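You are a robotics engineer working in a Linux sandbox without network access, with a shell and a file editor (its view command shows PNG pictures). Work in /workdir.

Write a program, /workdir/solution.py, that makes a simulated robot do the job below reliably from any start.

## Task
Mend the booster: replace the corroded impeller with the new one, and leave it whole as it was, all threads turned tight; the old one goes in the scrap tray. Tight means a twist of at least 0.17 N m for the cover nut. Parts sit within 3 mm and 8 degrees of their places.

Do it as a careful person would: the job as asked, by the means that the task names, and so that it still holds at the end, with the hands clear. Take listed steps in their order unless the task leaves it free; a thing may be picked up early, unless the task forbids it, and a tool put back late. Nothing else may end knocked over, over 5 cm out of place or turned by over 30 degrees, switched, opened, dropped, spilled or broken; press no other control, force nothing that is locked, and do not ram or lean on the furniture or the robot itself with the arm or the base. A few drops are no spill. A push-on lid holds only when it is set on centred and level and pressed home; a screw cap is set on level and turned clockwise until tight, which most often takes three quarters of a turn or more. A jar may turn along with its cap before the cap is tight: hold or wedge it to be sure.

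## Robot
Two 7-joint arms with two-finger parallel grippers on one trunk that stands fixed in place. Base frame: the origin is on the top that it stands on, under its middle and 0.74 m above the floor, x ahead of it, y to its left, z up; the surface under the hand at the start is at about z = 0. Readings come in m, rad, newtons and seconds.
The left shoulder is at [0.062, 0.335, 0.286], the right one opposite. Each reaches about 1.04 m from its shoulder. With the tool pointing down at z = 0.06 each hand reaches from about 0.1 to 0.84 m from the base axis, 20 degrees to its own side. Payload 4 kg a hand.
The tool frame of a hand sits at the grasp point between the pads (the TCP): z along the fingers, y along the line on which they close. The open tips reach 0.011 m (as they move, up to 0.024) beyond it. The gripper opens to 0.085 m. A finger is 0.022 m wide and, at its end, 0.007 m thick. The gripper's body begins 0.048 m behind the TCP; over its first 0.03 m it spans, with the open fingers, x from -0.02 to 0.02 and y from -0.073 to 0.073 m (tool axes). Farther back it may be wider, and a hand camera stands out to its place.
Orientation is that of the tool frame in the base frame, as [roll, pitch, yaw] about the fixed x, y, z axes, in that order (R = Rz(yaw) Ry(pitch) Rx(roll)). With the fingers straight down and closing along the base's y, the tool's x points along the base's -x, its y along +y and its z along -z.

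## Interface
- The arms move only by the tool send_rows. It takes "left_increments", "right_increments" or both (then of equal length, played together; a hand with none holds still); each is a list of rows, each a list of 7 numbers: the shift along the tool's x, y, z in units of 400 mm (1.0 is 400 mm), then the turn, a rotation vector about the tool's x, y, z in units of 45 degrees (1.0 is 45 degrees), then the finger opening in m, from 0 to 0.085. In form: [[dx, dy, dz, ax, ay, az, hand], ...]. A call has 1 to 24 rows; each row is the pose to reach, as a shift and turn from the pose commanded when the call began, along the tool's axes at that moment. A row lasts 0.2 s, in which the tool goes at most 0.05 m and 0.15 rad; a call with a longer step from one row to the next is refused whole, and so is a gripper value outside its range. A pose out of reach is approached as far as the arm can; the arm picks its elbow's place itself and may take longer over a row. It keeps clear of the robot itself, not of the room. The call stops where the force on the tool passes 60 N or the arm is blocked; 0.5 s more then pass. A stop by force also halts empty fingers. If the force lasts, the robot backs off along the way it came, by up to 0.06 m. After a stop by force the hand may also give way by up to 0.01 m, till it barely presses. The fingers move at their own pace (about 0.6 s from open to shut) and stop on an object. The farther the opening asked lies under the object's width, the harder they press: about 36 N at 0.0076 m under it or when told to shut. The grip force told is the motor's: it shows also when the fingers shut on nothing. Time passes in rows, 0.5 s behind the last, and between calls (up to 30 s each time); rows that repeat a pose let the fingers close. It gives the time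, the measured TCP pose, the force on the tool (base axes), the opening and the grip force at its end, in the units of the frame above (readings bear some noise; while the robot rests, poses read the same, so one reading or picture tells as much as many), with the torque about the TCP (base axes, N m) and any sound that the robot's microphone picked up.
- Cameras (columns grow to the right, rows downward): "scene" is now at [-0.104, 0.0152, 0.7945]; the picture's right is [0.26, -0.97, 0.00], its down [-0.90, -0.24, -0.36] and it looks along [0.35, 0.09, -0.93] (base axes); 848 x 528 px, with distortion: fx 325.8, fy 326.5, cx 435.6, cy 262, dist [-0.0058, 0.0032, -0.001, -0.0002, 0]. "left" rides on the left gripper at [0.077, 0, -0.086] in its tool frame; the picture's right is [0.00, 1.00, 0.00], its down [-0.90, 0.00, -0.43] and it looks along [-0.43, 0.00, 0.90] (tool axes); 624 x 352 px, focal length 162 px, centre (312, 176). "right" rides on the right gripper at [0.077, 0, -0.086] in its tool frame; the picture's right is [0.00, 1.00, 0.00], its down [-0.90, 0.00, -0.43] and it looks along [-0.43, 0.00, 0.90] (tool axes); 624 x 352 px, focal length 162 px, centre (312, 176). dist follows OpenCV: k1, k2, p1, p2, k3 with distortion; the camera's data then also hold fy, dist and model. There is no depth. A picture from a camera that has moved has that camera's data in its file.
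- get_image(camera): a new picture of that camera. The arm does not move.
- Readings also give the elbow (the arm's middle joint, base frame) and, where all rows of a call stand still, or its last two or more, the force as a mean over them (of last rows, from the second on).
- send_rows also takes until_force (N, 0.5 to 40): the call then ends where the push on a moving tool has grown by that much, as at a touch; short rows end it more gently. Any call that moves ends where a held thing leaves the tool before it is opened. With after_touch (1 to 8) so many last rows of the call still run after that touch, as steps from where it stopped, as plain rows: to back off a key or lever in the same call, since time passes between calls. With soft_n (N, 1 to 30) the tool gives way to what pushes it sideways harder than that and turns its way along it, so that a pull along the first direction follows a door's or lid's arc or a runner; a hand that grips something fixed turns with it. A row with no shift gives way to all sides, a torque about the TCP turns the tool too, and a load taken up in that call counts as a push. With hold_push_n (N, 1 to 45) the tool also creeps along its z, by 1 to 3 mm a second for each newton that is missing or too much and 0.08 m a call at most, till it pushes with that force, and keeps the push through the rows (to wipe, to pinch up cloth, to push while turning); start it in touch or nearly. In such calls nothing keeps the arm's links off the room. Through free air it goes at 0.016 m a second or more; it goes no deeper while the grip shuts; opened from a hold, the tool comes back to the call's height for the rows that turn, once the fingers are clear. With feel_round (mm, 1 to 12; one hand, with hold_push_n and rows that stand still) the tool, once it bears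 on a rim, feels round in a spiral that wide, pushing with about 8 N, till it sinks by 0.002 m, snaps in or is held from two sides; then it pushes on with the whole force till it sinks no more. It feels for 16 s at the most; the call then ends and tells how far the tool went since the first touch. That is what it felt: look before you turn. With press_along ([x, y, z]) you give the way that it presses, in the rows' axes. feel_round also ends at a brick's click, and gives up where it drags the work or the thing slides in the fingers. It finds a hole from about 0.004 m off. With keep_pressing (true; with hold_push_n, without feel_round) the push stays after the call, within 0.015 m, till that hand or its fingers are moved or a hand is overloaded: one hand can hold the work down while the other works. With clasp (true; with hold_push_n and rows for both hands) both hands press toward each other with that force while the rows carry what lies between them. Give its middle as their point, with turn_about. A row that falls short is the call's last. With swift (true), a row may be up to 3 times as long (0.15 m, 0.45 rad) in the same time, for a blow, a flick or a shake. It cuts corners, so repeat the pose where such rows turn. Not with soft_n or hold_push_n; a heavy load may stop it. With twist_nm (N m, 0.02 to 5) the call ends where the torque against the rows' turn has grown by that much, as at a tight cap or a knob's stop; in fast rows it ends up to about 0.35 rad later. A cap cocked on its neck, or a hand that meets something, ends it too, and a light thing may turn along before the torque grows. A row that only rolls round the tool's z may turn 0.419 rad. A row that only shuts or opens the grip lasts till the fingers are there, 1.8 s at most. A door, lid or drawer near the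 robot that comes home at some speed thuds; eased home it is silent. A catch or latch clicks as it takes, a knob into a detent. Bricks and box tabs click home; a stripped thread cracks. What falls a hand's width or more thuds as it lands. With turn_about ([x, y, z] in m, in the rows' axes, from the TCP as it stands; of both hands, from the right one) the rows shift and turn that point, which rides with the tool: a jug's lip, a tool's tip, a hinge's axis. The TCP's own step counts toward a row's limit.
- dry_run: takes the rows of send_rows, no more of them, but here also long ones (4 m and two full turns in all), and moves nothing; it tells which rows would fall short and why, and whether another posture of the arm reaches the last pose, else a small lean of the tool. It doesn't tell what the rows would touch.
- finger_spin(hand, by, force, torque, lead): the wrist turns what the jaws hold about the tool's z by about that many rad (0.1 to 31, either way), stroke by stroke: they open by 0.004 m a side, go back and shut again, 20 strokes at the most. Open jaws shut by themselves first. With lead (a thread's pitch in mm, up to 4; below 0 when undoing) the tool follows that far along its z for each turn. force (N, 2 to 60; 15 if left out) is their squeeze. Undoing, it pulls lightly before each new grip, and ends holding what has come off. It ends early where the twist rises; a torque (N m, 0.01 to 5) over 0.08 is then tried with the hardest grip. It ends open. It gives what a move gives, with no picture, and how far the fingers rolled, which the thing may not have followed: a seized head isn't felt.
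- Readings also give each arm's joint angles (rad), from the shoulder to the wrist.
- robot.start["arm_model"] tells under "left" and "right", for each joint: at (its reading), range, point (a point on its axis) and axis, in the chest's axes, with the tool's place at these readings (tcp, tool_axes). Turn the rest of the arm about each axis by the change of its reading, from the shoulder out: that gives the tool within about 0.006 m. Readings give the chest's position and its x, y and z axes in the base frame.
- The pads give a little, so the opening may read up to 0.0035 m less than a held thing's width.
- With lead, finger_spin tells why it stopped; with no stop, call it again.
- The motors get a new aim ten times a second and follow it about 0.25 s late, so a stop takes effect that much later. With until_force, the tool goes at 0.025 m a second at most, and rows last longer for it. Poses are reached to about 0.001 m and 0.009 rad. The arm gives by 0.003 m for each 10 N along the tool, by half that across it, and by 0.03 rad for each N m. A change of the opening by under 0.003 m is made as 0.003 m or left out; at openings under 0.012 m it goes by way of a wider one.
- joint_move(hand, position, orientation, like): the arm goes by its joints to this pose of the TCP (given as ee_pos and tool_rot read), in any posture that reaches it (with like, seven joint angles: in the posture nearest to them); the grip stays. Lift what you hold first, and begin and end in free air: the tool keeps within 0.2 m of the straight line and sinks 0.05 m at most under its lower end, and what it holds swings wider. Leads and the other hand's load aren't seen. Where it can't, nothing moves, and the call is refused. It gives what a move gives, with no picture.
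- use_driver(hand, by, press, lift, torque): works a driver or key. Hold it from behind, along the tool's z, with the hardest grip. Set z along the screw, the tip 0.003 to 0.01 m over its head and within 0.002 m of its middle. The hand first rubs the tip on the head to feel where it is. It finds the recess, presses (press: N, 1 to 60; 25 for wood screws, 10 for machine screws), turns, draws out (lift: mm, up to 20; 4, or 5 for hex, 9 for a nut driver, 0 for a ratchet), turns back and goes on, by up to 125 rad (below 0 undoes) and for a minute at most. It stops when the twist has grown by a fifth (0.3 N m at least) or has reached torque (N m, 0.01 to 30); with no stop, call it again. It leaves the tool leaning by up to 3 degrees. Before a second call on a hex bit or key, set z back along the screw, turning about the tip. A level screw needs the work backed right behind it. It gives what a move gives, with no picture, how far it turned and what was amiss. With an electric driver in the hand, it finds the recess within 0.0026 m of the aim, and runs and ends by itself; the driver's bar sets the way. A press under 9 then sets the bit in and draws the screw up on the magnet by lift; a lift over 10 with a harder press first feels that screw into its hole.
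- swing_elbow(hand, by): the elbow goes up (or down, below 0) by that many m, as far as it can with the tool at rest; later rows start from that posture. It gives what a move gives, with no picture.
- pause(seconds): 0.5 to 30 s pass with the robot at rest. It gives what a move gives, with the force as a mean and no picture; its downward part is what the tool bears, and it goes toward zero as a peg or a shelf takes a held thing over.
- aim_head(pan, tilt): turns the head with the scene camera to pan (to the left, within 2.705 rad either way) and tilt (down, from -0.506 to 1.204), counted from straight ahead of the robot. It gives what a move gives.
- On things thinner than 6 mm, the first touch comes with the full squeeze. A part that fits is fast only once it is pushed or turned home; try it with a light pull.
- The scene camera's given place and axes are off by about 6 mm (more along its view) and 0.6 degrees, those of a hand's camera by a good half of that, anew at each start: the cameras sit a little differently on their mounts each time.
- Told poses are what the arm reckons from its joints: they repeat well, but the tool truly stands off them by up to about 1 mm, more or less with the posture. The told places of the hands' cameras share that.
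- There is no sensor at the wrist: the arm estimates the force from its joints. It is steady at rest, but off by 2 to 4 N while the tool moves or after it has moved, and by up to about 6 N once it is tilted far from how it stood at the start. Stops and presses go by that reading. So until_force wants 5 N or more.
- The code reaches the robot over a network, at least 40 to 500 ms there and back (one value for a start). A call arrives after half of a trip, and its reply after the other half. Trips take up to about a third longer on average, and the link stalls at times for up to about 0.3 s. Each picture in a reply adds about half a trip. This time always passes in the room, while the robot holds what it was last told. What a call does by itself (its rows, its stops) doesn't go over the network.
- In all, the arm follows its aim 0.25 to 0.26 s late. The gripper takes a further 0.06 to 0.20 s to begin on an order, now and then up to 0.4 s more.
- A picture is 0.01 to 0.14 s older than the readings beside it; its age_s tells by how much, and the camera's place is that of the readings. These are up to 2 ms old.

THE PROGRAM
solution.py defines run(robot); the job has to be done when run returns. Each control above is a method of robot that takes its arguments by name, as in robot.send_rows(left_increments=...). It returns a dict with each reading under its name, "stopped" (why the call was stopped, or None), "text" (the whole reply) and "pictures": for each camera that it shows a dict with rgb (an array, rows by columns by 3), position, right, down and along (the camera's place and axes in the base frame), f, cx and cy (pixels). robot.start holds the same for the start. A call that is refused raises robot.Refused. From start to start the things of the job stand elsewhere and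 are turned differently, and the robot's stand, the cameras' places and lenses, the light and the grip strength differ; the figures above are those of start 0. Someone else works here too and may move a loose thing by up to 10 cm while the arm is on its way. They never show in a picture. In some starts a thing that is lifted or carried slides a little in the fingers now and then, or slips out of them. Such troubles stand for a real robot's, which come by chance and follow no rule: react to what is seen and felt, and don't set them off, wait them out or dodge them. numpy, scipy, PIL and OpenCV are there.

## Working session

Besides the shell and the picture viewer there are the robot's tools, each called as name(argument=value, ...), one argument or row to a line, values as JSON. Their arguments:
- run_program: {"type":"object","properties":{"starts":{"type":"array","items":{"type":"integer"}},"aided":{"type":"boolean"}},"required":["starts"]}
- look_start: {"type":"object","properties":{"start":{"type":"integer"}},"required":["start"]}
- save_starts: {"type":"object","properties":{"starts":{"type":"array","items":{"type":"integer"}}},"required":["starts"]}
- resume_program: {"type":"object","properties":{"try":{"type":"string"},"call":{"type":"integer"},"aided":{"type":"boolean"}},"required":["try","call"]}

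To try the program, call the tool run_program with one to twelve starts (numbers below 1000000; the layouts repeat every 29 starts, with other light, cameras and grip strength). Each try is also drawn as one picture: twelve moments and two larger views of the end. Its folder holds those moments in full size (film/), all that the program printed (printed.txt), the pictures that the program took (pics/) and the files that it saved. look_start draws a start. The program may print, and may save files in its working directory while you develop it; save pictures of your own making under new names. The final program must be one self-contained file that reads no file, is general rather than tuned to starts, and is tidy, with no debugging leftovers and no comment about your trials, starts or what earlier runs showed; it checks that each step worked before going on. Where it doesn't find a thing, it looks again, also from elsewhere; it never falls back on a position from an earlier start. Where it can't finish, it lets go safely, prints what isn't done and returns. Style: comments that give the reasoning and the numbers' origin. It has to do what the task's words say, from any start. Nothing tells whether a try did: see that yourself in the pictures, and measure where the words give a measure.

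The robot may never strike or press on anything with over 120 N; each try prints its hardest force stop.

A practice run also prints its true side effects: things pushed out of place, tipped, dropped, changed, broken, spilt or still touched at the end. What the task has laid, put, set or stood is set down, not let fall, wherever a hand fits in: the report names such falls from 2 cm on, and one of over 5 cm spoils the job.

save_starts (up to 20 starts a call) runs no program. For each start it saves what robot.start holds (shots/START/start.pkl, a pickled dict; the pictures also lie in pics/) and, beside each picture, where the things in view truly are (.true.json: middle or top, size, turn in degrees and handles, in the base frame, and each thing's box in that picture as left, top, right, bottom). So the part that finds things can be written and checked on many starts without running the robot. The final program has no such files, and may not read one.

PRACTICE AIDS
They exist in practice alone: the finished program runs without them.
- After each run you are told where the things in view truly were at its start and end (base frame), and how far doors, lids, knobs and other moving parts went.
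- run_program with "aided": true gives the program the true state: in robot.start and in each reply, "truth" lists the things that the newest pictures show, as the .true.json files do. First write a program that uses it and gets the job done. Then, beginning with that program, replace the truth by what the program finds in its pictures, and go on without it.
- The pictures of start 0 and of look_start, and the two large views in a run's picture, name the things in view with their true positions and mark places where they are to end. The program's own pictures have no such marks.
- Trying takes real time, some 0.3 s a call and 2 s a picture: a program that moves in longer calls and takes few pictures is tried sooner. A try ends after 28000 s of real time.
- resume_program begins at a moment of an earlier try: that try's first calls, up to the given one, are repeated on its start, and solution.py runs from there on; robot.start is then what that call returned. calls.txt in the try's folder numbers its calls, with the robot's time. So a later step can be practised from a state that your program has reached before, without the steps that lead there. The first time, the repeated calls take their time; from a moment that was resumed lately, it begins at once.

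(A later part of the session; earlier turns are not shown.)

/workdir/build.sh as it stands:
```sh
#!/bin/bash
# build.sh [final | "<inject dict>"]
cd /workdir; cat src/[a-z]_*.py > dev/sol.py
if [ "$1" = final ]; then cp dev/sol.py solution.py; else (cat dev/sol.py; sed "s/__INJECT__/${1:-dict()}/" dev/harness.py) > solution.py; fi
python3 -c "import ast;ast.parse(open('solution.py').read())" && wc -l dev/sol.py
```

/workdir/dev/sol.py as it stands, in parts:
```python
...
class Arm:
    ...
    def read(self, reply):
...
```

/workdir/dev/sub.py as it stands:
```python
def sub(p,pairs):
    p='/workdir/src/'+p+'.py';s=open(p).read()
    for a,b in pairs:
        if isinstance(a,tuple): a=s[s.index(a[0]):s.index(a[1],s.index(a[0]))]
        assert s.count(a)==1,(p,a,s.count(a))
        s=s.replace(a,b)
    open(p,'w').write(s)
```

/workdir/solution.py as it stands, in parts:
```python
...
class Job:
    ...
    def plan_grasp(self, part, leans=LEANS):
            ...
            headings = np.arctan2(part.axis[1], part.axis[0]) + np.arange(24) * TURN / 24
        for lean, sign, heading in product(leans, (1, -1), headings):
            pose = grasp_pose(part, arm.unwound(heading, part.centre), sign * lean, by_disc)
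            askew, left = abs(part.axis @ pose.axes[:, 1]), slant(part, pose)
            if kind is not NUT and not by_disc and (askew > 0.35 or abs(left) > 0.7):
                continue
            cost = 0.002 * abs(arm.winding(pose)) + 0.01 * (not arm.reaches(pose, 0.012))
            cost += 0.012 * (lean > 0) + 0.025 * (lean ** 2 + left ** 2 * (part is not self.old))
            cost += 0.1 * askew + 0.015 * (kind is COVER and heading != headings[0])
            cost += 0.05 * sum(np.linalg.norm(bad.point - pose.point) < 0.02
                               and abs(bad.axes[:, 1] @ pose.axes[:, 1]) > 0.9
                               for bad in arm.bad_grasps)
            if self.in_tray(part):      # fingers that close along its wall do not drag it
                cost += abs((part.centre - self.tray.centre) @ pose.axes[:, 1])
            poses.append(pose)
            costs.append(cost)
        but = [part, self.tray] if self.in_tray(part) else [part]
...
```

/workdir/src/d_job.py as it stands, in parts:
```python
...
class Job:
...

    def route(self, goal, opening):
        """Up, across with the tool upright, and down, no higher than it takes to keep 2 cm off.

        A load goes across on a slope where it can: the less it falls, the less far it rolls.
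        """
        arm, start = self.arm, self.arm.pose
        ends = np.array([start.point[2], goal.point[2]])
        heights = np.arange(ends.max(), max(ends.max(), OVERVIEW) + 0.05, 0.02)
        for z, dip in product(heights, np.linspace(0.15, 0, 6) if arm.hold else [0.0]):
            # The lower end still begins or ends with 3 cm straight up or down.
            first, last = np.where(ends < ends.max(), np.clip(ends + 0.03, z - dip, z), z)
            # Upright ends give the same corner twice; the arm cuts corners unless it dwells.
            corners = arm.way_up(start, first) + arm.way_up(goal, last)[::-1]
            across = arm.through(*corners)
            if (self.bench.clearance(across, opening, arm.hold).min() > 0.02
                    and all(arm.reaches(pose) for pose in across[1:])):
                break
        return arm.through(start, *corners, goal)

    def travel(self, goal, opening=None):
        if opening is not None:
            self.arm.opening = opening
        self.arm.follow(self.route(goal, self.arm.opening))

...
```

View /workdir/v/a.png

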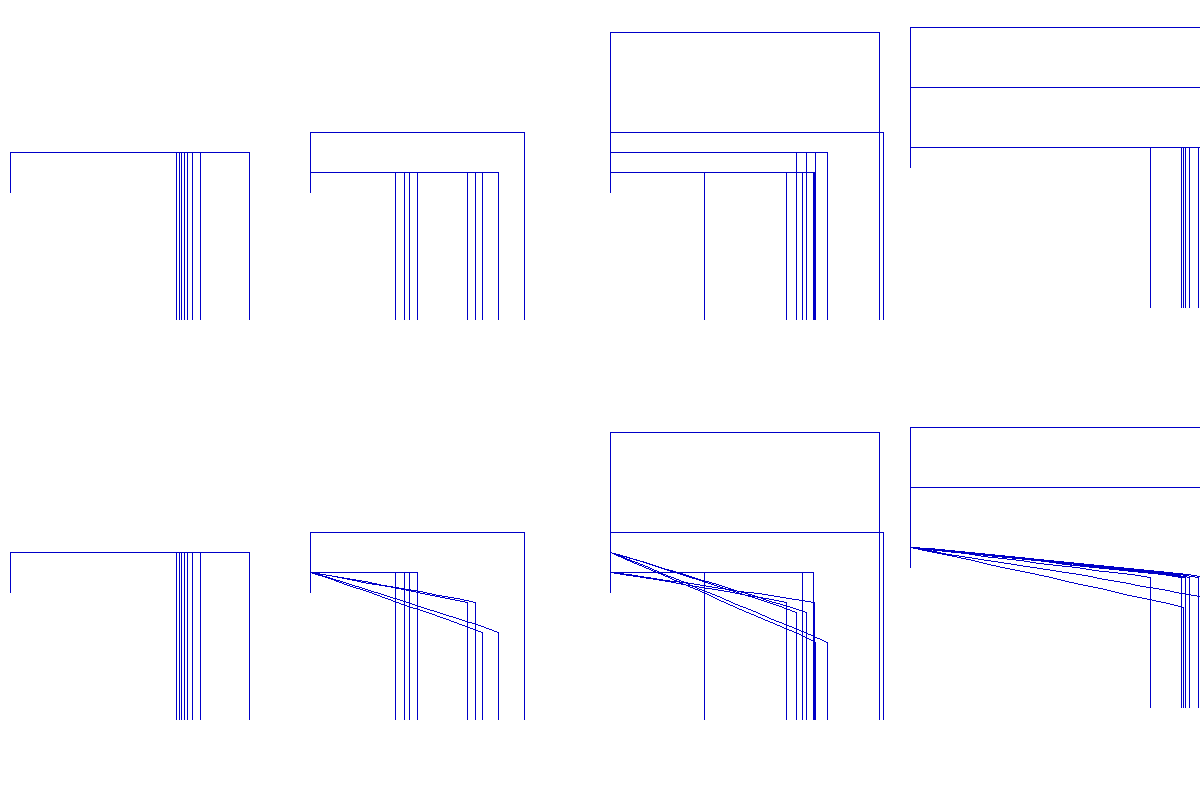

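```bash
cd /workdir; python3 - <<'E'
import sys; sys.path.insert(0,'dev')
from sub import sub
old=open('dev/src_031/d_job.py').read()
r=old[old.index("    def route(self, goal, opening):"):old.index("    def travel(self")]
sub('d_job',[(("    def route(self, goal, opening):","    def travel(self"),r)])
E
./build.sh; diff <(cat dev/src_031/[a-z]_*.py) dev/sol.py
```

```text
1586 dev/sol.py
430c430,432
<         return self.weights[self.draw(rims)].sum() + abs(facing) * holes
---
>         match = self.weights[self.draw(rims)].sum() + abs(facing) * holes
>         # A view that lacks the part may only be blocked, so it counts little against it.
>         return max(match, 0.1 * match)
534a537
>     width: float        # between the pads
578,579c581,582
<         """Whether the fingers have shut further than any part lets them."""
<         return self.width < 0.012
---
>         """Whether the fingers have shut further than the thinnest disc, of 7 mm, lets them."""
>         return self.width < 0.003
980a984,988
>     def could_rest(self, points):
>         """The bench ends just behind the robot, and only the pump holds things up high."""
>         low = points[..., 2] < 0.1
>         return (points[..., 0] > -0.12) & (low | (apart(points, self.axis) < 0.12))
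> 
987,988c995,996
<         visible = view.sample(view.open, cells) * ~self.behind_pump(view, cells)
<         visible[cells[..., 0] < -0.12] = 0     # the bench ends just behind the robot
---
>         visible = view.sample(view.open, cells)
>         visible[self.behind_pump(view, cells) | ~self.could_rest(cells)] = 0
1014,1015c1022,1023
<         Returns whether it was found. The part itself matches by 0.6 to 1.3 in a plain view,
<         its picture on a leaflet by 0.45 at most; a poor match counts if there is no better.
---
>         Returns whether it was found. A part matches by 0.6 to 1.3 in plain view, and by
>         as little as 0.1 where other things half hide it, which counts if there is no better.
1019c1027
<         scores, misses, best, found = [], [], 0.3, None
---
>         scores, misses, best, found = [], [], 0.08, None
1033c1041
<                 if match > best:
---
>                 if match > best and self.could_rest(guess.centre):
1121c1129
<             if kind is not NUT and (askew > 0.35 or abs(left) > 0.7 and not by_disc):
---
>             if kind is not NUT and not by_disc and (askew > 0.35 or abs(left) > 0.7):
1226c1234,1235
<         if abs(arm.width - width) > 0.007:
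---
>         # A disc that is taken askew may swing round till the pads lie on its faces.
>         if not part.kind.width - 0.007 < arm.width < width + 0.007:
1233c1242
<         self.take(part, replace(part, centre=centre), slant(part, grasp))
---
>         self.take(part, replace(part, centre=centre), slant(part, grasp), width)
1235c1244
<     def take(self, part, seen, lean=0.0):
---
>     def take(self, part, seen, lean=0.0, width=None):
1238c1247
<                              seen.yaw - pose.heading, lean)
---
>                              seen.yaw - pose.heading, lean, width or part.kind.width)
1279c1288,1291
<         self.travel(pose.moved(UP * 0.04))
---
>         # A part that has slid hangs up to some 8 mm lower than it is thought to, and a disc
>         # that has swung round between the pads by nearly its diameter.
>         slack = 0.012 if abs(arm.width - hold.width) < 0.007 else 0.06
>         self.travel(pose.moved(UP * (slack + 0.028)))
1281,1282c1293
<         # A part that has slid hangs up to some 8 mm lower than it is thought to.
<         if touched and arm.pose.point[2] < pose.point[2] + 0.012:
---
>         if touched and arm.pose.point[2] < pose.point[2] + slack:
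```

```bash
cd /workdir; ./build.sh "dict(corroded=1,new=1,max=1,span=(0.1,0.2),tail=0.0,seed=7)"; python3 - <<'E'
s=open('solution.py').read()
a="cost += 0.1 * askew + "
assert s.count(a)==1
s=s.replace(a,"cost += (0.1 * abs(askew - 0.5) if by_disc else 0.1 * askew) + ")
open('solution.py','w').write(s)
E
```

```text
1586 dev/sol.py
```

run_program(
  starts=[127,128,129,130,131,132],
  aided=true,
)

```text
start 127: the program ran to its end; ended at 1187 s after 605 calls; force stops 0; side effects: none; picture: runs/035_start127/film.png
truly, at the start (base frame, m): new impeller middle [0.391, -0.173, 0.012], turned -16.0 degrees; pump cover middle [0.239, -0.03, 0.166], turned -90.0 degrees; cover nut middle [0.277, -0.077, 0.167], turned -90.0 degrees; cover nut middle [0.277, 0.017, 0.167], turned -90.0 degrees; cover nut middle [0.196, -0.03, 0.167], turned -90.0 degrees; booster scrap top [0.26, 0.17, 0.004], turned -90.0 degrees; leaflet middle [0.442, 0.221, 0.133], turned -88.0 degrees; thumb nut middle [0.339, -0.342, 0.008], turned -90.0 degrees; thumb nut middle [0.282, -0.342, 0.008], turned -90.0 degrees; thumb nut middle [0.396, -0.342, 0.008], turned -90.0 degrees; thumb nut middle [0.225, -0.342, 0.008], turned -90.0 degrees; scrap tray middle [0.26, 0.17, 0.014], turned -90.0 degrees
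truly, at the end (base frame, m): new impeller middle [0.25, -0.03, 0.153], turned -88.0 degrees; pump cover middle [0.24, -0.03, 0.166], turned -90.0 degrees; cover nut middle [0.277, -0.077, 0.167], turned 126.0 degrees; cover nut middle [0.277, 0.017, 0.167], turned 38.0 degrees; cover nut middle [0.196, -0.03, 0.167], turned 108.0 degrees; corroded impeller middle [0.261, 0.17, 0.016], turned -93.0 degrees; booster scrap top [0.26, 0.17, 0.004], turned -90.0 degrees; white slat middle [0.415, -0.485, 0.033], turned -90.0 degrees; green slat middle [0.373, -0.485, 0.033], turned -90.0 degrees; white slat middle [0.331, -0.485, 0.033], turned -90.0 degrees; leaflet middle [0.442, 0.221, 0.133], turned -88.0 degrees; white slat middle [0.289, -0.485, 0.033], turned -90.0 degrees; green slat middle [0.247, -0.485, 0.033], turned -90.0 degrees; thumb nut middle [0.396, -0.342, 0.008], turned -90.0 degrees; slat board middle [0.31, -0.485, 0.009], turned -90.0 degrees; thumb nut middle [0.339, -0.342, 0.008], turned -90.0 degrees
INJ 207 corroded impeller slipped out of the hand; 269 new impeller is not between the fingers; INJ 313 new impeller slipped out of the hand; The booster is mended.
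clock 1186.7

start 128: the program ran to its end; ended at 1026 s after 493 calls; force stops 0; side effects: booster worn was dropped, not set down; picture: runs/035_start128/film.png
truly, at the start (base frame, m): new impeller middle [0.122, -0.147, 0.012], turned 91.0 degrees; pump cover middle [0.239, -0.03, 0.166], turned -90.0 degrees; cover nut middle [0.277, -0.077, 0.167], turned -90.0 degrees; cover nut middle [0.277, 0.017, 0.167], turned -90.0 degrees; cover nut middle [0.196, -0.03, 0.167], turned -90.0 degrees; booster scrap top [0.26, 0.17, 0.004], turned -90.0 degrees; leaflet middle [0.522, 0.24, 0.133], turned -104.0 degrees; scrap tray middle [0.26, 0.17, 0.014], turned -90.0 degrees
truly, at the end (base frame, m): new impeller middle [0.25, -0.03, 0.153], turned 91.0 degrees; pump cover middle [0.24, -0.03, 0.166], turned -89.0 degrees; cover nut middle [0.277, -0.077, 0.167], turned 75.0 degrees; cover nut middle [0.277, 0.017, 0.167], turned 122.0 degrees; cover nut middle [0.196, -0.03, 0.167], turned 128.0 degrees; corroded impeller middle [0.246, 0.138, 0.016], turned -105.0 degrees; booster scrap top [0.26, 0.17, 0.004], turned -90.0 degrees; green slat middle [0.373, -0.485, 0.033], turned -90.0 degrees; white slat middle [0.415, -0.485, 0.033], turned -90.0 degrees; white slat middle [0.331, -0.485, 0.033], turned -90.0 degrees; white slat middle [0.289, -0.485, 0.033], turned -90.0 degrees; leaflet middle [0.522, 0.24, 0.133], turned -104.0 degrees; green slat middle [0.247, -0.485, 0.033], turned -90.0 degrees; thumb nut middle [0.396, -0.342, 0.008], turned -90.0 degrees; slat board middle [0.31, -0.485, 0.009], turned -90.0 degrees; thumb nut middle [0.339, -0.342, 0.008], turned -90.0 degrees
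INJ 196 corroded impeller slipped out of the hand; INJ 243 new impeller slipped out of the hand; The booster is mended.
clock 1026.1

start 129: the program ran to its end; ended at 1123 s after 454 calls; force stops 0; side effects: booster worn was dropped, not set down; picture: runs/035_start129/film.png
truly, at the start (base frame, m): new impeller middle [0.23, -0.215, 0.012], turned -46.0 degrees; pump cover middle [0.189, -0.08, 0.166], turned -90.0 degrees; cover nut middle [0.227, -0.127, 0.167], turned -90.0 degrees; cover nut middle [0.227, -0.033, 0.167], turned -90.0 degrees; cover nut middle [0.146, -0.08, 0.167], turned -90.0 degrees; booster scrap top [0.21, 0.12, 0.004], turned -90.0 degrees; leaflet middle [0.488, 0.171, 0.133], turned -92.0 degrees; thumb nut middle [0.346, -0.392, 0.008], turned -90.0 degrees; thumb nut middle [0.289, -0.392, 0.008], turned -90.0 degrees; thumb nut middle [0.232, -0.392, 0.008], turned -90.0 degrees
truly, at the end (base frame, m): new impeller middle [0.2, -0.08, 0.153], turned 0.0 degrees; pump cover middle [0.19, -0.08, 0.166], turned -90.0 degrees; cover nut middle [0.227, -0.127, 0.167], turned 101.0 degrees; cover nut middle [0.227, -0.033, 0.167], turned 125.0 degrees; cover nut middle [0.146, -0.08, 0.167], turned 132.0 degrees; corroded impeller middle [0.2, 0.091, 0.016], turned -106.0 degrees; booster scrap top [0.21, 0.12, 0.004], turned -90.0 degrees; white slat middle [0.365, -0.535, 0.033], turned -90.0 degrees; green slat middle [0.323, -0.535, 0.033], turned -90.0 degrees; thumb nut middle [0.346, -0.392, 0.008], turned -90.0 degrees; white slat middle [0.281, -0.535, 0.033], turned -90.0 degrees; thumb nut middle [0.289, -0.392, 0.008], turned -90.0 degrees; white slat middle [0.239, -0.535,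 0.033], turned -90.0 degrees; leaflet middle [0.488, 0.171, 0.133], turned -92.0 degrees; thumb nut middle [0.232, -0.392, 0.008], turned -90.0 degrees
INJ 195 corroded impeller slipped out of the hand; INJ 243 new impeller slipped out of the hand; The booster is mended.
clock 1122.4

start 130: the program ran to its end; ended at 1738 s after 930 calls; force stops 0; side effects: booster nut1 was dropped, not set down; booster worn was dropped, not set down; booster impeller was dropped, not set down; picture: runs/035_start130/film.png
truly, at the start (base frame, m): new impeller middle [0.144, -0.218, 0.012], turned 107.0 degrees; pump cover middle [0.189, -0.08, 0.166], turned -90.0 degrees; cover nut middle [0.227, -0.127, 0.167], turned -90.0 degrees; cover nut middle [0.227, -0.033, 0.167], turned -90.0 degrees; cover nut middle [0.146, -0.08, 0.167], turned -90.0 degrees; booster scrap top [0.21, 0.12, 0.004], turned -90.0 degrees; leaflet middle [0.483, 0.171, 0.133], turned -75.0 degrees; white slat middle [0.365, -0.535, 0.033], turned -90.0 degrees; green slat middle [0.323, -0.535, 0.033], turned -90.0 degrees; thumb nut middle [0.346, -0.392, 0.008], turned -90.0 degrees; white slat middle [0.281, -0.535, 0.033], turned -90.0 degrees; thumb nut middle [0.289, -0.392, 0.008], turned -90.0 degrees
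truly, at the end (base frame, m): pump cover middle [0.19, -0.08, 0.166], turned -90.0 degrees; cover nut middle [0.227, -0.127, 0.167], turned 132.0 degrees; cover nut middle [0.227, -0.033, 0.167], turned -3.0 degrees; cover nut middle [0.146, -0.08, 0.167], turned 146.0 degrees; corroded impeller middle [0.209, 0.12, 0.016], turned -97.0 degrees; booster scrap top [0.21, 0.12, 0.004], turned -90.0 degrees; white slat middle [0.365, -0.535, 0.033], turned -90.0 degrees; green slat middle [0.323, -0.535, 0.033], turned -90.0 degrees; white slat middle [0.281, -0.535, 0.033], turned -90.0 degrees; thumb nut middle [0.346, -0.392, 0.008], turned -90.0 degrees; thumb nut middle [0.289, -0.392, 0.008], turned -90.0 degrees; white slat middle [0.239, -0.535, 0.033], turned -90.0 degrees; leaflet middle [0.483, 0.172, 0.133], turned -75.0 degrees; thumb nut middle [0.232, -0.392, 0.008], turned -90.0 degrees; slat board middle [0.26, -0.535, 0.009], turned -90.0 degrees
121 second nut slipped out of the hand; INJ 312 corroded impeller slipped out of the hand; 359 corroded impeller slipped out of the hand; 430 new impeller does not stand where it was seen; 480 new impeller does not stand where it was seen; INJ 522 new impeller slipped out of the hand; 613 new impeller slid in the fingers; 663 new impeller slid in the fingers; 846 third nut slid in the fingers; The booster is mended.
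clock 1737.9

start 131: the program ran to its end; ended at 794 s after 388 calls; force stops 0; side effects: none; picture: runs/035_start131/film.png
truly, at the start (base frame, m): new impeller middle [0.039, -0.104, 0.012], turned 117.0 degrees; pump cover middle [0.189, -0.08, 0.166], turned -90.0 degrees; cover nut middle [0.227, -0.127, 0.167], turned -90.0 degrees; cover nut middle [0.227, -0.033, 0.167], turned -90.0 degrees; cover nut middle [0.146, -0.08, 0.167], turned -90.0 degrees; booster scrap top [0.21, 0.12, 0.004], turned -90.0 degrees; leaflet middle [0.559, 0.065, 0.133], turned -89.0 degrees
truly, at the end (base frame, m): new impeller middle [0.039, -0.102, 0.012], turned 112.0 degrees; pump cover middle [0.417, -0.27, 0.016], turned -162.0 degrees; cover nut middle [0.359, 0.001, 0.009], turned -19.0 degrees; cover nut middle [0.341, -0.18, 0.009], turned -56.0 degrees; cover nut middle [0.38, -0.12, 0.009], turned -17.0 degrees; corroded impeller middle [0.224, 0.103, 0.033], turned 152.0 degrees; booster scrap top [0.21, 0.12, 0.004], turned -90.0 degrees; white slat middle [0.365, -0.535, 0.033], turned -90.0 degrees; green slat middle [0.323, -0.535, 0.033], turned -90.0 degrees; thumb nut middle [0.346, -0.392, 0.008], turned -90.0 degrees; white slat middle [0.281, -0.535, 0.033], turned -90.0 degrees; thumb nut middle [0.289, -0.392, 0.008], turned -90.0 degrees; white slat middle [0.239, -0.535, 0.033], turned -90.0 degrees; thumb nut middle [0.232, -0.392, 0.008], turned -90.0 degrees
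INJ 198 corroded impeller slipped out of the hand; INJ 264 new impeller slipped out of the hand; 322 new impeller is lost or out of reach; 381 new impeller is lost or out of reach; Stopped, as the new impeller is lost or out of reach. Not done: fit the new impeller; fit the cover; screw the first nut tight; screw the second nut tight; screw the third nut tight
clock 794.0

start 132: the program ran to its end; ended at 1219 s after 644 calls; force stops 0; side effects: none; picture: runs/035_start132/film.png
truly, at the start (base frame, m): new impeller middle [0.136, -0.012, 0.012], turned 132.0 degrees; pump cover middle [0.239, -0.08, 0.166], turned -90.0 degrees; cover nut middle [0.277, -0.127, 0.167], turned -90.0 degrees; cover nut middle [0.277, -0.033, 0.167], turned -90.0 degrees; cover nut middle [0.196, -0.08, 0.167], turned -90.0 degrees; booster scrap top [0.26, 0.12, 0.004], turned -90.0 degrees; leaflet middle [0.453, 0.098, 0.133], turned -88.0 degrees; scrap tray middle [0.26, 0.12, 0.014], turned -90.0 degrees; thumb nut middle [0.282, -0.392, 0.008], turned -90.0 degrees
truly, at the end (base frame, m): new impeller middle [0.25, -0.08, 0.153], turned 90.0 degrees; pump cover middle [0.24, -0.079, 0.166], turned -90.0 degrees; cover nut middle [0.277, -0.127, 0.167], turned -28.0 degrees; cover nut middle [0.277, -0.033, 0.167], turned 82.0 degrees; cover nut middle [0.196, -0.08, 0.167], turned 130.0 degrees; corroded impeller middle [0.267, 0.123, 0.016], turned -63.0 degrees; booster scrap top [0.261, 0.123, 0.004], turned -83.0 degrees; white slat middle [0.415, -0.535, 0.033], turned -90.0 degrees; green slat middle [0.373, -0.535, 0.033], turned -90.0 degrees; white slat middle [0.331, -0.535, 0.033], turned -90.0 degrees; thumb nut middle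 [0.396, -0.392, 0.008], turned -90.0 degrees; white slat middle [0.289, -0.535, 0.033], turned -90.0 degrees; thumb nut middle [0.339, -0.392, 0.008], turned -90.0 degrees; green slat middle [0.247, -0.535, 0.033], turned -90.0 degrees; thumb nut middle [0.282, -0.392, 0.008], turned -90.0 degrees; slat board middle [0.31, -0.535, 0.009], turned -90.0 degrees
INJ 266 corroded impeller slipped out of the hand; INJ 403 new impeller slipped out of the hand; The booster is mended.
clock 1219.0
```

```bash
cd /workdir; f(){ awk -v a=$2 -v b=$3 '$1>=a && $1<=b' runs/$1/log.txt | grep -vE "pic |dry |back_off|park|'jm'" | sed 's/q7.*el [0-9.]*//; s/Q \[.*//; s/  */ /g' | cut -c1-${4:-230}; }; f 035_start130 116 122; echo ...; awk '$1>122 && $1<=290' runs/035_start130/log.txt | grep -E "fit_lie|> grip|> set_down|thud|!!|> unscrew|plan_grasp \(" | sed 's/q7.*el [0-9.]*//; s/Q \[.*//; s/  */ /g'| cut -c1-200; echo; awk '$1>=240 && $1<=325' runs/035_start131/log.txt | grep -E "fit_lie|> grip|> set_down|thud|!!|plan_grasp|< search|measure|dry" | sed 's/q7.*el [0-9.]*//; s/Q \[.*//; s/  */ /g'| cut -c1-220
```

```text
 116 266.3 go r 1 [ 0.2264 -0.0333 0.1946] h-2.957 F [-6.0, 3.0, 1.2] Tz -0.09 w 0.0244 32.6 
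 116 266.3 < comes_free False 
 117 271.2 go r 12 [ 0.2265 -0.0332 0.1948] h-1.182 F [-0.5, -0.3, 1.7] Tz 0.06 w 0.0384 0.0 
 118 275.8 go r 12 [ 0.2274 -0.0336 0.1958] h-2.962 F [-0.2, 1.3, 1.6] Tz -0.02 w 0.0248 32.7 
 118 275.8 > comes_free
 119 277.3 go r 1 [ 0.2266 -0.0338 0.1993] h-2.964 F [-1.9, 0.8, -0.1] Tz -0.1 w 0.0248 32.9 
 119 277.3 < comes_free True 
 119 277.3 > put_aside
 119 277.3 > set_down .. ..
 121 280.4 go r 21 [ 0.2898 -0.1162 0.22 ] h2.131 F [-1.3, 0.8, 0.9] Tz 0.03 w 0.0 26.4 heard: thud stopped in row 12 (right hand): the held thing left the tool; the commanded pose is now the measured one 
 121 280.4 !! set_down Astray the second nut slipped out of the hand
 122 281.6 go r 1 [ 0.29 -0.1163 0.22 ] h2.131 F [-1.5, 0.6, 0.7] Tz 0.04 w 0.014 0.0 
...
 155 330.7 fit_lie 4 (<second nut [ 0.5162 -0.0735 0.0103] -13.6 axis [-0.01 0.11 -0.99]>,1.294) base 0.0000 TRUE d=[0.2 0.5 1.3] yaw -159.0 tilt 180 4.5s
 159 330.7 < plan_grasp (([ 0.517 -0.086 0.027] h-1.52 l-0.80),0.025) 
 160 342.0 > grip <second nut [ 0.5162 -0.0735 0.0103] -13.6 axis [-0.01 0.11 -0.99]> ([ 0.517 -0.086 0.027] h-1.52 l-0.80) 0.025
 165 349.4 > set_down .. ..
 203 408.2 fit_lie 4 (<second nut [ 0.4414 -0.1856 0.0123] 37.2 axis [ 0.48 -0.88 -0. ]>,1.014) base 0.0000 TRUE d=[-0.6 0.4 -0.7] yaw -149.0 tilt 90 4.6s
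 204 408.2 < plan_grasp (([ 0.449 -0.2 0.028] h-1.07 l-0.65),0.025) 
 205 417.9 > grip <second nut [ 0.4414 -0.1856 0.0123] 37.2 axis [ 0.48 -0.88 -0. ]> ([ 0.449 -0.2 0.028] h-1.07 l-0.65) 0.025
 208 423.7 > set_down .. ..
 244 474.8 fit_lie 4 (<second nut [ 0.4405 -0.1816 0.0091] 50.5 axis [ 0.01 -0.01 1. ]>,1.314) base 0.0000 TRUE d=[-0.5 0.4 0.1] yaw -163.0 tilt 0 4.3s
 245 474.8 < plan_grasp (([ 0.441 -0.182 0.031] h0.26 l0.00),0.025) 
 245 474.8 > unscrew <third nut [ 0.1456 -0.0803 0.167 ] 0.0>
 286 584.6 > set_down .. ..

 243 554.2 > set_down .. ..
 253 576.5 > plan_grasp <new impeller [ 0.0438 -0.1041 0.0115] 0.0> (0.000,0.200,0.350,0.500,0.650,0.800,0.900,1.050)
 254 576.5 < plan_grasp (([ 0.046 -0.102 0.035] h3.93 l0.20),0.021) 
 258 587.0 measure new impeller c=1.39 d [-0.05 1.65] dyaw 24.9 <new impeller [ 0.039 -0.1043 0.0115] 24.9> TRUE d=[-0. -0.3 -0.5] yaw 117.0 tilt 0
 258 587.0 > grip <new impeller [ 0.039 -0.1043 0.0115] 24.9> ([ 0.042 -0.102 0.035] h3.93 l0.20) 0.021
 262 595.8 > set_down .. ..
 264 600.5 !! set_down Astray the new impeller slipped out of the hand
 299 658.2 fit_lie 4 (<new impeller [ 0.0393 -0.1024 0.0117] 67.9 axis [-0.01 -0. 1. ]>,1.087) base 0.0000 TRUE d=[ 0.3 -0.4 -0.3] yaw 112.0 tilt 0 4.6s
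 299 658.2 < search True 
 299 658.2 > plan_grasp <new impeller [ 0.0393 -0.1024 0.0117] 67.9 axis [-0.01 -0. 1. ]>
 300 658.2 dry right hand would fall short: row 15 (row 15: the arm would meet the robot's body; short by 0.069 m and 0.0 rad; no clear posture reaches the last pose from here; it does with the tool turned by [0.192
 301 658.2 dry right hand would fall short: row 10, 11, 15 (row 10: joint 6, 7 at its end (1 is at the shoulder); short by 0.002 m and 0.175 rad; no clear posture reaches the last pose from here; it does with the to
 302 658.2 dry right hand would fall short: row 10, 11, 12, 13, 14, 15 (row 10: joint 6, 7 at its end (1 is at the shoulder); short by 0.002 m and 0.681 rad; no clear posture reaches the last pose from here)
 303 658.2 dry right hand would fall short: row 11 (row 11: the arm would meet the robot's body; short by 0.03 m and 0.0 rad; no clear posture reaches the last pose from here)
 322 693.7 < search False 
 322 693.7 !! retrieve Lost the new impeller is lost or out of reach
```

```bash
cd /workdir; f(){ awk -v a=$2 -v b=$3 '$1>=a && $1<=b' runs/$1/log.txt | grep -vE "pic |dry |back_off|park|'jm'" | sed 's/q7.*el [0-9.]*//; s/Q \[.*//; s/  */ /g' | cut -c1-${4:-230}; }; f 035_start130 163 172; f 035_start130 207 214;  echo; awk '$1>=296 && $1<=303' runs/035_start131/log.txt | grep -E " go " | sed 's/  */ /g' | cut -c1-220;  awk '$1>=248 && $1<=261' runs/035_start131/log.txt | grep -E " go " | sed 's/  */ /g' | cut -c1-220; for d in runs/0{2,3}*_start{15,44,73,102,131}; do [ -f $d/log.txt ] && { echo $d; grep -A8 -m1 "> plan_grasp <new" $d/log.txt | grep -E "plan_grasp|dry" | cut -c1-130; }; done
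```

```text
 163 344.4 go r 1 [ 0.5167 -0.0868 0.0873] h-1.529 F [0.0, 1.7, 2.2] Tz -0.19 w 0.0448 0.1 
 164 348.2 go r 16 [ 0.5164 -0.0864 0.0261] h-1.528 F [0.0, 2.7, 1.3] Tz 0.06 w 0.0448 0.0 {'until_force': 10} 
 165 349.4 go r 1 [ 0.5165 -0.0865 0.0262] h-1.530 F [0.2, 2.8, 1.6] Tz 0.03 w 0.0244 32.8 
 165 349.4 > put_aside
 165 349.4 > set_down .. ..
 167 356.0 go r 21 [ 0.4827 -0.1187 0.3414] h-1.314 F [-0.6, -1.1, 0.9] Tz -0.04 w 0.0244 32.7 
 168 360.8 go r 21 [ 0.4298 -0.164 0.108 ] h-1.014 F [0.8, -0.3, 2.5] Tz 0.07 w 0.0244 32.4 
 169 361.8 go r 2 [ 0.4293 -0.1646 0.0609] h-1.012 F [0.7, -1.2, 2.5] Tz 0.17 w 0.0244 32.4 
 170 364.9 go r 13 [ 0.4295 -0.1644 0.0214] h-1.014 F [1.3, -0.5, 4.5] Tz -0.05 w 0.0244 33.1 {'until_force': 6} stopped in row 13 (right hand): the force on the tool changed by as much as was asked; the commanded pose now lies on
 171 366.1 go r 1 [ 0.4294 -0.1644 0.0214] h-1.014 F [1.8, -0.9, 3.8] Tz -0.04 w 0.0384 0.0 
 172 367.4 go r 3 [ 0.4293 -0.1644 0.0812] h-1.014 F [1.8, -0.8, 2.8] Tz -0.2 w 0.0384 0.1 
 172 367.4 < set_down True 
 172 367.4 > fell_back <second nut [ 0.4394 -0.1803 0.009 ] 16.0>
 172 367.4 < fell_back False 
 172 367.4 > search <second nut [ 0.4394 -0.1803 0.009 ] 16.0>
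 207 422.5 go r 16 [ 0.4496 -0.2008 0.0278] h-1.073 F [-1.1, 0.3, 3.3] Tz -0.13 w 0.0452 0.1 {'until_force': 10} 
 208 423.7 go r 1 [ 0.4495 -0.2008 0.0279] h-1.073 F [-1.0, 0.7, 3.5] Tz -0.1 w 0.0244 32.6 
 208 423.7 > put_aside
 208 423.7 > set_down .. ..
 210 429.2 go r 17 [ 0.4316 -0.1657 0.0655] h-1.012 F [1.4, -0.7, 1.9] Tz 0.14 w 0.024 32.6 
 211 432.3 go r 13 [ 0.4317 -0.1668 0.0273] h-1.012 F [1.6, -1.5, 4.8] Tz 0.14 w 0.024 33.6 {'until_force': 6} stopped in row 12 (right hand): the force on the tool changed by as much as was asked; the commanded pose now lies on t
 212 433.3 go r 1 [ 0.4316 -0.1669 0.0273] h-1.012 F [1.8, -1.7, 4.1] Tz 0.09 w 0.0384 0.1 
 213 434.5 go r 3 [ 0.4316 -0.1665 0.0875] h-1.012 F [1.3, -1.3, 2.9] Tz 0.07 w 0.0384 0.1 
 213 434.5 < set_down True 
 213 434.5 > fell_back <second nut [ 0.44 -0.18 0.009] 40.7>
 213 434.5 < fell_back False 
 213 434.5 > search <second nut [ 0.44 -0.18 0.009] 40.7>
 214 435.7 go r 1 [ 0.4318 -0.1666 0.0873] h-1.012 F [1.3, -1.4, 2.7] Tz 0.04 w 0.0852 0.0 

 297 658.2 go r 13 [ 0.1207 -0.1395 0.2489] h-0.454 F [-0.7, -0.6, 0.6] Tz 0.02 w 0.0847 0.0 q7 -0.927 el 0.694 Q [-0.1, -0.24, -0.76, 2.23, -0.41, 1.24, -0.93]
 248 569.9 go r 1 [0.1871 0.1318 0.0538] h2.659 F [-0.3, 1.0, 0.4] Tz 0.13 w 0.0207 0.1 q7 0.389 el 0.4621 Q [1.5, 1.14, -0.44, 1.32, 0.99, 1.62, 0.39]
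 249 571.2 go r 3 [0.1868 0.1316 0.1139] h2.659 F [0.2, 2.0, 2.3] Tz -0.2 w 0.0207 0.0 q7 0.454 el 0.501 Q [1.49, 1.04, -0.46, 1.32, 0.96, 1.69, 0.45]
 251 576.5 go r 21 [0.2104 0.1195 0.1159] h1.258 F [0.0, 0.1, 1.8] Tz 0.06 w 0.0207 0.1 q7 -0.305 el 0.6211 Q [0.95, 0.66, -0.47, 1.68, 0.36, 0.89, -0.3]
 255 583.8 go r 21 [ 0.084 -0.0511 0.295 ] h-3.016 F [0.6, -0.3, -0.2] Tz 0.08 w 0.0448 0.2 q7 1.861 el 0.7059 Q [0.38, -0.04, -1.03, 1.92, -0.04, 1.24, 1.86]
 256 587.0 go r 12 [ 0.0451 -0.1024 0.0962] h-2.365 F [0.4, -0.1, 0.0] Tz 0.23 w 0.0448 0.1 q7 2.086 el 0.6661 Q [0.87, 0.46, -0.76, 2.34, 0.27, 0.62, 2.09]
 259 589.6 go r 1 [ 0.0423 -0.1011 0.0964] h-2.354 F [-0.4, -0.8, -1.0] Tz 0.13 w 0.0448 0.1 q7 2.082 el 0.665 Q [0.88, 0.46, -0.76, 2.34, 0.27, 0.62, 2.08]
 260 590.5 go r 1 [ 0.0411 -0.1016 0.0963] h-2.357 F [0.5, 0.7, 0.2] Tz 0.1 w 0.0448 0.0 q7 2.065 el 0.6659 Q [0.9, 0.45, -0.76, 2.34, 0.28, 0.62, 2.06]
 261 594.4 go r 16 [ 0.0411 -0.1019 0.0345] h-2.357 F [-0.3, -0.5, 1.9] Tz 0.12 w 0.0448 0.0 q7 1.944 el 0.631 {'until_force': 10} Q [1.09, 0.61, -0.52, 2.4, 0.44, 0.38, 1.94]
runs/020_start15
 197  448.5   > plan_grasp <new impeller [ 0.0478 -0.1049  0.0115] 0.0> (0.000,0.200,0.350,0.500,0.650,0.800,0.900,1.050)
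 198  448.5   < plan_grasp (([ 0.05  -0.102  0.035] h3.93 l0.20),0.021) 
runs/025_start73
 209  489.5   > plan_grasp <new impeller [ 0.0443 -0.1037  0.0115] 0.0> (0.000,0.200,0.350,0.500,0.650,0.800,0.900,1.050)
 210  489.5   < plan_grasp (([ 0.047 -0.101  0.035] h3.93 l0.20),0.021) 
runs/035_start131
 253  576.5   > plan_grasp <new impeller [ 0.0438 -0.1041  0.0115] 0.0> (0.000,0.200,0.350,0.500,0.650,0.800,0.900,1.050)
 254  576.5   < plan_grasp (([ 0.046 -0.102  0.035] h3.93 l0.20),0.021) 
```

```bash
cd /workdir; awk '$1>=245' runs/035_start130/log.txt | grep -E "thud|!!|> screw_on|> fit|> scrap|> lift|INJ" | sed 's/q7.*el [0-9.]*//; s/Q \[.*//; s/  */ /g'| cut -c1-170; grep -n "" runs/035_start130/calls.txt | sed -n '150,175p' | tr '\n' ';'; cat runs/032_start120/solution.py; awk '$1>=119 && $1<=126' runs/035_start130/log.txt | grep " go " | sed 's/q7.*el [0-9.]*//; s/Q \[.*//; s/  */ /g'| cut -c1-120
```

```text
 292 597.3 > lift_cover
 303 619.3 > scrap_old
 312 630.2 INJECT corroded impeller
 312 634.2 !! lay_in_tray Astray the corroded impeller slipped out of the hand
 347 683.3 > scrap_old
 359 705.8 !! lay_in_tray Astray the corroded impeller slipped out of the hand
 409 784.1 > scrap_old
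 413 786.0 > fit <new impeller [ 0.1436 -0.2163 0.0115] 0.0>
 430 812.2 !! pick Astray the new impeller does not stand where it was seen
 464 861.5 > fit <new impeller [ 0.1439 -0.2184 0.0115] 20.4>
 480 889.6 !! pick Astray the new impeller does not stand where it was seen
 522 955.8 INJECT new impeller
 522 960.9 !! set_down Astray the new impeller slipped out of the hand
 599 1080.3 > fit <new impeller [ 0.36 -0.0409 0.0115] -38.0>
 613 1106.0 !! see_in_hand Trouble the new impeller slid in the fingers
 650 1156.5 > fit <new impeller [0.3397 0.0199 0.0115] 103.7>
 663 1181.6 !! see_in_hand Trouble the new impeller slid in the fingers
 701 1234.0 > fit <new impeller [ 0.5194 -0.1399 0.0115] 45.7>
 718 1264.6 > fit <cover [ 0.4393 -0.2996 0.0155] 225.0>
 735 1290.2 > screw_on <first nut [ 0.379 -0.1208 0.009 ] -66.4>
 785 1411.6 > screw_on <second nut [ 0.4405 -0.1816 0.009 ] 50.5>
 831 1529.9 > screw_on <third nut [ 0.3393 -0.1802 0.009 ] -131.8>
 846 1552.5 !! see_in_hand Trouble the third nut slid in the fingers
 882 1603.1 > screw_on <third nut [ 0.3796 -0.0802 0.009 ] 47.9>
150:150 325.9 s pause;151:151 326.0 s get_image;152:152 326.2 s dry_run;153:153 330.7 s send_rows;154:154 331.8 s pause;155:155 331.9 s get_image;156:156 336.8 s dry_run;157:157 337.1 s dry_run;158:158 337.3 s dry_run;159:159 337.5 s dry_run;160:160 342.0 s send_rows;161:161 342.8 s send_rows;162:162 343.6 s send_rows;163:163 344.4 s send_rows;164:164 348.2 s send_rows;165:165 349.4 s send_rows;166:166 351.0 s dry_run;167:167 356.0 s send_rows;168:168 360.8 s send_rows;169:169 361.8 s send_rows;170:170 364.9 s send_rows;171:171 366.1 s send_rows;172:172 367.4 s send_rows;173:173 368.6 s send_rows;174:174 368.7 s dry_run;175:175 373.5 s send_rows;def run(robot):
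    robot.pause(seconds=2)
 119 277.3 go r 1 [ 0.2266 -0.0338 0.1993] h-2.964 F [-1.9, 0.8, -0.1] Tz -0.1 w 0.0248 32.9 
 121 280.4 go r 21 [ 0.2898 -0.1162 0.22 ] h2.131 F [-1.3, 0.8, 0.9] Tz 0.03 w 0.0 26.4 heard: thud stopped in row 12 (r
 122 281.6 go r 1 [ 0.29 -0.1163 0.22 ] h2.131 F [-1.5, 0.6, 0.7] Tz 0.04 w 0.014 0.0 
 123 286.4 go r 21 [ 0.3752 -0.3762 0.4255] h0.110 F [-2.2, 0.8, 0.7] Tz -0.07 w 0.014 0.2 
 124 287.6 go r 3 [ 0.3939 -0.4342 0.4258] h-0.294 F [-1.7, 0.4, 0.4] Tz -0.16 w 0.014 0.0 
 125 291.8 go r 0 [ 0.3935 -0.4342 0.4258] h-0.298 F [-0.8, 0.6, 0.7] Tz -0.04 w 0.014 0.0 {'jm': 1} 
 126 293.5 go r 1 [ 0.3934 -0.4341 0.4262] h-0.298 F [-1.2, 0.6, 0.6] Tz -0.01 w 0.0848 0.0 
```

```bash
cd /workdir; printf 'def run(robot):\n    robot.pause(seconds=2)\n' > solution.py
```

```text
(no output)
```

resume_program(
  try="035_start130",
  call=160,
  aided=true,
)

```text
start 130: the program ran to its end; ended at 345 s after 1 calls; force stops 0; side effects: none; picture: runs/036_start130/film.png
truly, at the start (base frame, m): new impeller middle [0.144, -0.218, 0.012], turned 107.0 degrees; pump cover middle [0.189, -0.08, 0.166], turned -90.0 degrees; cover nut middle [0.227, -0.127, 0.167], turned -90.0 degrees; cover nut middle [0.227, -0.033, 0.167], turned -90.0 degrees; cover nut middle [0.146, -0.08, 0.167], turned -90.0 degrees; booster scrap top [0.21, 0.12, 0.004], turned -90.0 degrees; leaflet middle [0.483, 0.171, 0.133], turned -75.0 degrees; white slat middle [0.365, -0.535, 0.033], turned -90.0 degrees; green slat middle [0.323, -0.535, 0.033], turned -90.0 degrees; thumb nut middle [0.346, -0.392, 0.008], turned -90.0 degrees; white slat middle [0.281, -0.535, 0.033], turned -90.0 degrees; thumb nut middle [0.289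, -0.392, 0.008], turned -90.0 degrees
truly, at the end (base frame, m): new impeller middle [0.144, -0.218, 0.012], turned 107.0 degrees; pump cover middle [0.189, -0.08, 0.166], turned -90.0 degrees; cover nut middle [0.379, -0.12, 0.009], turned 6.0 degrees; cover nut middle [0.516, -0.074, 0.009], turned -159.0 degrees; cover nut middle [0.146, -0.08, 0.167], turned -90.0 degrees; booster scrap top [0.21, 0.12, 0.004], turned -90.0 degrees; leaflet middle [0.483, 0.172, 0.133], turned -75.0 degrees; thumb nut middle [0.346, -0.392, 0.008], turned -90.0 degrees; scrap tray middle [0.21, 0.12, 0.014], turned -90.0 degrees; thumb nut middle [0.289, -0.392, 0.008], turned -90.0 degrees; leaflet middle [0.781, 0.195, 0.133], turned 90.0 degrees; leaflet middle [0.726, -0.425, 0.133], turned 90.0 degrees; blue stave middle [0.94, -0.077, 0.074], turned 90.0 degrees; thumb nut middle [0.232, -0.392, 0.008], turned -90.0 degrees
```

resume_program(
  try="035_start130",
  call=318,
  aided=true,
)

```text
start 130: the program ran to its end; ended at 645 s after 1 calls; force stops 1, the hardest at 60 N; side effects: none; picture: runs/037_start130/film.png
truly, at the start (base frame, m): new impeller middle [0.144, -0.218, 0.012], turned 107.0 degrees; pump cover middle [0.189, -0.08, 0.166], turned -90.0 degrees; cover nut middle [0.227, -0.127, 0.167], turned -90.0 degrees; cover nut middle [0.227, -0.033, 0.167], turned -90.0 degrees; cover nut middle [0.146, -0.08, 0.167], turned -90.0 degrees; booster scrap top [0.21, 0.12, 0.004], turned -90.0 degrees; leaflet middle [0.483, 0.171, 0.133], turned -75.0 degrees; white slat middle [0.365, -0.535, 0.033], turned -90.0 degrees; green slat middle [0.323, -0.535, 0.033], turned -90.0 degrees; thumb nut middle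 [0.346, -0.392, 0.008], turned -90.0 degrees; white slat middle [0.281, -0.535, 0.033], turned -90.0 degrees; thumb nut middle [0.289, -0.392, 0.008], turned -90.0 degrees
truly, at the end (base frame, m): new impeller middle [0.144, -0.218, 0.012], turned 107.0 degrees; pump cover middle [0.189, -0.08, 0.166], turned -90.0 degrees; cover nut middle [0.379, -0.12, 0.009], turned 6.0 degrees; cover nut middle [0.44, -0.18, 0.009], turned -163.0 degrees; cover nut middle [-0.054, -0.096, 0.009], turned 119.0 degrees; booster scrap top [0.21, 0.12, 0.004], turned -90.0 degrees; white slat middle [0.365, -0.535, 0.033], turned -90.0 degrees; green slat middle [0.323, -0.535, 0.033], turned -90.0 degrees; white slat middle [0.281, -0.535, 0.033], turned -90.0 degrees; thumb nut middle [0.346, -0.392, 0.008], turned -90.0 degrees; thumb nut middle [0.289, -0.392, 0.008], turned -90.0 degrees; white slat middle [0.239, -0.535, 0.033], turned -90.0 degrees; leaflet middle [0.483, 0.172, 0.133], turned -75.0 degrees; thumb nut middle [0.232, -0.392, 0.008], turned -90.0 degrees; slat board middle [0.26, -0.535, 0.009], turned -90.0 degrees
```

```bash
cd /workdir; f(){ awk -v a=$2 -v b=$3 '$1>=a && $1<=b' runs/$1/log.txt | grep -E " go |INJ|!!|measure|fit_lie" | grep -v "'jm'" | sed 's/q7.*el [0-9.]*//; s/Q \[.*//; s/  */ /g; s/stopped in row \([0-9]*\).*/STOP\1/' | cut -c1-${4:-130}; }; f 035_start130 785 805; echo; f 035_start130 343 360;echo; f 035_start130 396 409 170
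```

```text
 785 1411.6 go r 2 [ 0.2269 -0.1266 0.2236] h0.916 F [-0.1, 1.2, 0.1] Tz -0.19 w 0.0384 0.1 
 787 1414.9 go r 12 [ 0.4408 -0.181 0.091 ] h0.265 F [-1.5, -0.6, 2.7] Tz -0.2 w 0.0484 0.0 
 789 1414.9 measure second nut c=1.49 d [1.54 0.11] dyaw -50.5 <second nut [ 0.4408 -0.1817 0.009 ] 0.0> TRUE d=[-0.2 0.3 0. ] yaw
 790 1417.0 go r 1 [ 0.4408 -0.1819 0.0915] h0.265 F [-1.3, 0.2, 0.5] Tz -0.08 w 0.0484 0.1 
 791 1420.8 go r 16 [ 0.4401 -0.1821 0.0305] h0.265 F [-0.9, -1.0, 2.9] Tz -0.16 w 0.0484 0.1 {'until_force': 10} 
 792 1422.0 go r 1 [ 0.4403 -0.1822 0.0308] h0.265 F [-1.5, 0.0, 1.1] Tz -0.12 w 0.0248 32.8 
 794 1422.0 measure second nut c=2.20 d [-0.78 -0.11] dyaw 0.0 <second nut [ 0.4401 -0.1821 0.009 ] 0.0> TRUE d=[ 0.1 -0.1 -0. ] y
 795 1428.1 go r 21 [ 0.3366 -0.1081 0.2395] h1.723 F [-0.4, 0.5, 0.6] Tz -0.28 w 0.0248 33.2 
 796 1431.5 go r 14 [ 0.2263 -0.0341 0.2377] h-2.959 F [-0.7, 0.2, 1.8] Tz -0.14 w 0.0248 32.8 
 798 1431.5 measure second nut c=1.65 d [ 0.16 -0.4 ] dyaw -175.2 <second nut [ 0.2268 -0.0344 0.216 ] 0.0> TRUE d=[-0.2 -0.4 -0. 
 799 1433.8 go r 2 [ 0.2258 -0.0337 0.2024] h-2.959 F [-1.0, -0.2, 3.0] Tz -0.16 w 0.0248 32.6 
 800 1434.7 go r 1 [ 0.2271 -0.0332 0.2038] h-2.960 F [-1.9, 0.2, 1.9] Tz -0.2 w 0.0248 32.5 
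 801 1435.5 go r 1 [ 0.2266 -0.0348 0.2026] h-2.960 F [-0.7, 0.6, 0.6] Tz -0.02 w 0.0248 32.5 
 802 1436.8 go r 3 [ 0.2263 -0.0334 0.1951] h-2.959 F [-1.0, 0.2, 1.9] Tz -0.21 w 0.0248 32.4 {'until_force': 6} STOP3
 803 1437.6 go r 1 [ 0.2265 -0.0336 0.1951] h-2.960 F [-1.9, 2.2, 3.3] Tz -0.24 w 0.0248 32.9 
 804 1441.6 go r 12 [ 0.2272 -0.0341 0.1941] h-1.178 F [1.2, 1.0, 3.2] Tz -0.24 w 0.0244 33.2 
 805 1442.4 go r 1 [ 0.2271 -0.0341 0.1941] h-1.176 F [2.3, 1.6, 1.0] Tz -0.23 w 0.0244 32.3 

 343 682.0 go r 21 [ 0.2506 -0.0394 0.2488] h-0.894 F [-1.2, 0.3, 1.4] Tz -0.04 w 0.0852 0.0 
 344 683.3 go r 3 [ 0.2499 -0.0393 0.2487] h-0.889 F [-1.7, 0.9, 2.8] Tz -0.13 w 0.0852 0.0 
 346 683.3 fit_lie 3 (<corroded impeller [0.2012 0.0248 0.0116] 14.7 axis [-0. 0. 1.]>,0.606) base 0.0000 TRUE d=[-0.8 -0.2 -0.4] 
 349 693.3 go r 21 [0.2051 0.0248 0.2495] h1.436 F [-0.3, -0.4, 0.8] Tz -0.13 w 0.0452 0.0 
 350 695.3 go r 7 [0.2005 0.0287 0.0952] h1.574 F [-0.8, 0.1, 2.0] Tz -0.02 w 0.0452 0.1 
 352 695.3 measure corroded impeller c=1.23 d [ 0.37 -1.04] dyaw -21.1 <corroded impeller [0.2012 0.025 0.0115] 353.6> TRUE d=[-0.
 353 697.5 go r 1 [0.2014 0.0293 0.0953] h1.574 F [-1.4, -0.4, 1.6] Tz 0.0 w 0.0452 0.1 
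 354 698.3 go r 1 [0.2006 0.0293 0.095 ] h1.566 F [0.3, 0.2, 1.6] Tz -0.1 w 0.0452 0.0 
 355 699.1 go r 1 [0.2012 0.0277 0.095 ] h1.574 F [-0.1, -1.1, 2.1] Tz -0.05 w 0.0452 0.1 
 356 702.7 go r 15 [0.2012 0.0277 0.0344] h1.574 F [-1.2, 0.0, 1.9] Tz -0.05 w 0.0452 0.3 {'until_force': 10} 
 357 704.4 go r 1 [0.2013 0.0277 0.0347] h1.574 F [-1.2, 0.7, 2.5] Tz -0.02 w 0.0216 32.9 
 359 705.8 go r 15 [0.2013 0.0282 0.1081] h1.574 F [0.0, -0.9, 1.1] Tz -0.11 w 0.0 26.3 STOP4
 359 705.8 !! lay_in_tray Astray the corroded impeller slipped out of the hand
 360 707.0 go r 1 [0.2013 0.0283 0.1083] h1.574 F [-1.0, 0.3, 0.8] Tz -0.04 w 0.014 0.0 

 396 763.2 go r 21 [0.2036 0.029 0.2499] h1.385 F [-0.1, -1.4, 2.4] Tz 0.03 w 0.0412 0.0 
 397 764.8 go r 5 [0.202 0.0279 0.0948] h1.383 F [-1.8, -0.2, 1.0] Tz 0.05 w 0.0412 0.2 
 398 765.6 go r 1 [0.2035 0.0285 0.0949] h1.384 F [-1.0, 0.1, 2.3] Tz -0.01 w 0.0412 0.0 
 399 769.2 go r 15 [0.2038 0.0287 0.0352] h1.383 F [-1.4, 0.4, 2.5] Tz 0.03 w 0.0412 0.1 {'until_force': 10} 
 400 770.4 go r 1 [0.2036 0.0287 0.035 ] h1.384 F [-1.9, 0.4, 2.4] Tz 0.04 w 0.022 33.1 
 402 774.2 go r 15 [0.198 0.0945 0.2145] h1.265 F [-1.0, 1.4, -0.1] Tz -0.08 w 0.022 32.7 
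 406 778.7 go r 12 [0.2102 0.1221 0.0782] h1.263 F [-2.0, -1.2, 0.2] Tz 0.07 w 0.022 32.5 
 407 781.9 go r 13 [0.2102 0.1229 0.0392] h1.263 F [-1.7, -1.2, 1.3] Tz -0.04 w 0.022 33.1 {'until_force': 6} STOP13
 408 782.9 go r 1 [0.2106 0.122 0.0396] h1.263 F [-1.6, -0.3, 2.4] Tz -0.04 w 0.036 0.1 
 409 784.1 go r 3 [0.2108 0.1222 0.0995] h1.263 F [-1.0, 0.0, 1.4] Tz -0.06 w 0.036 0.0 
```

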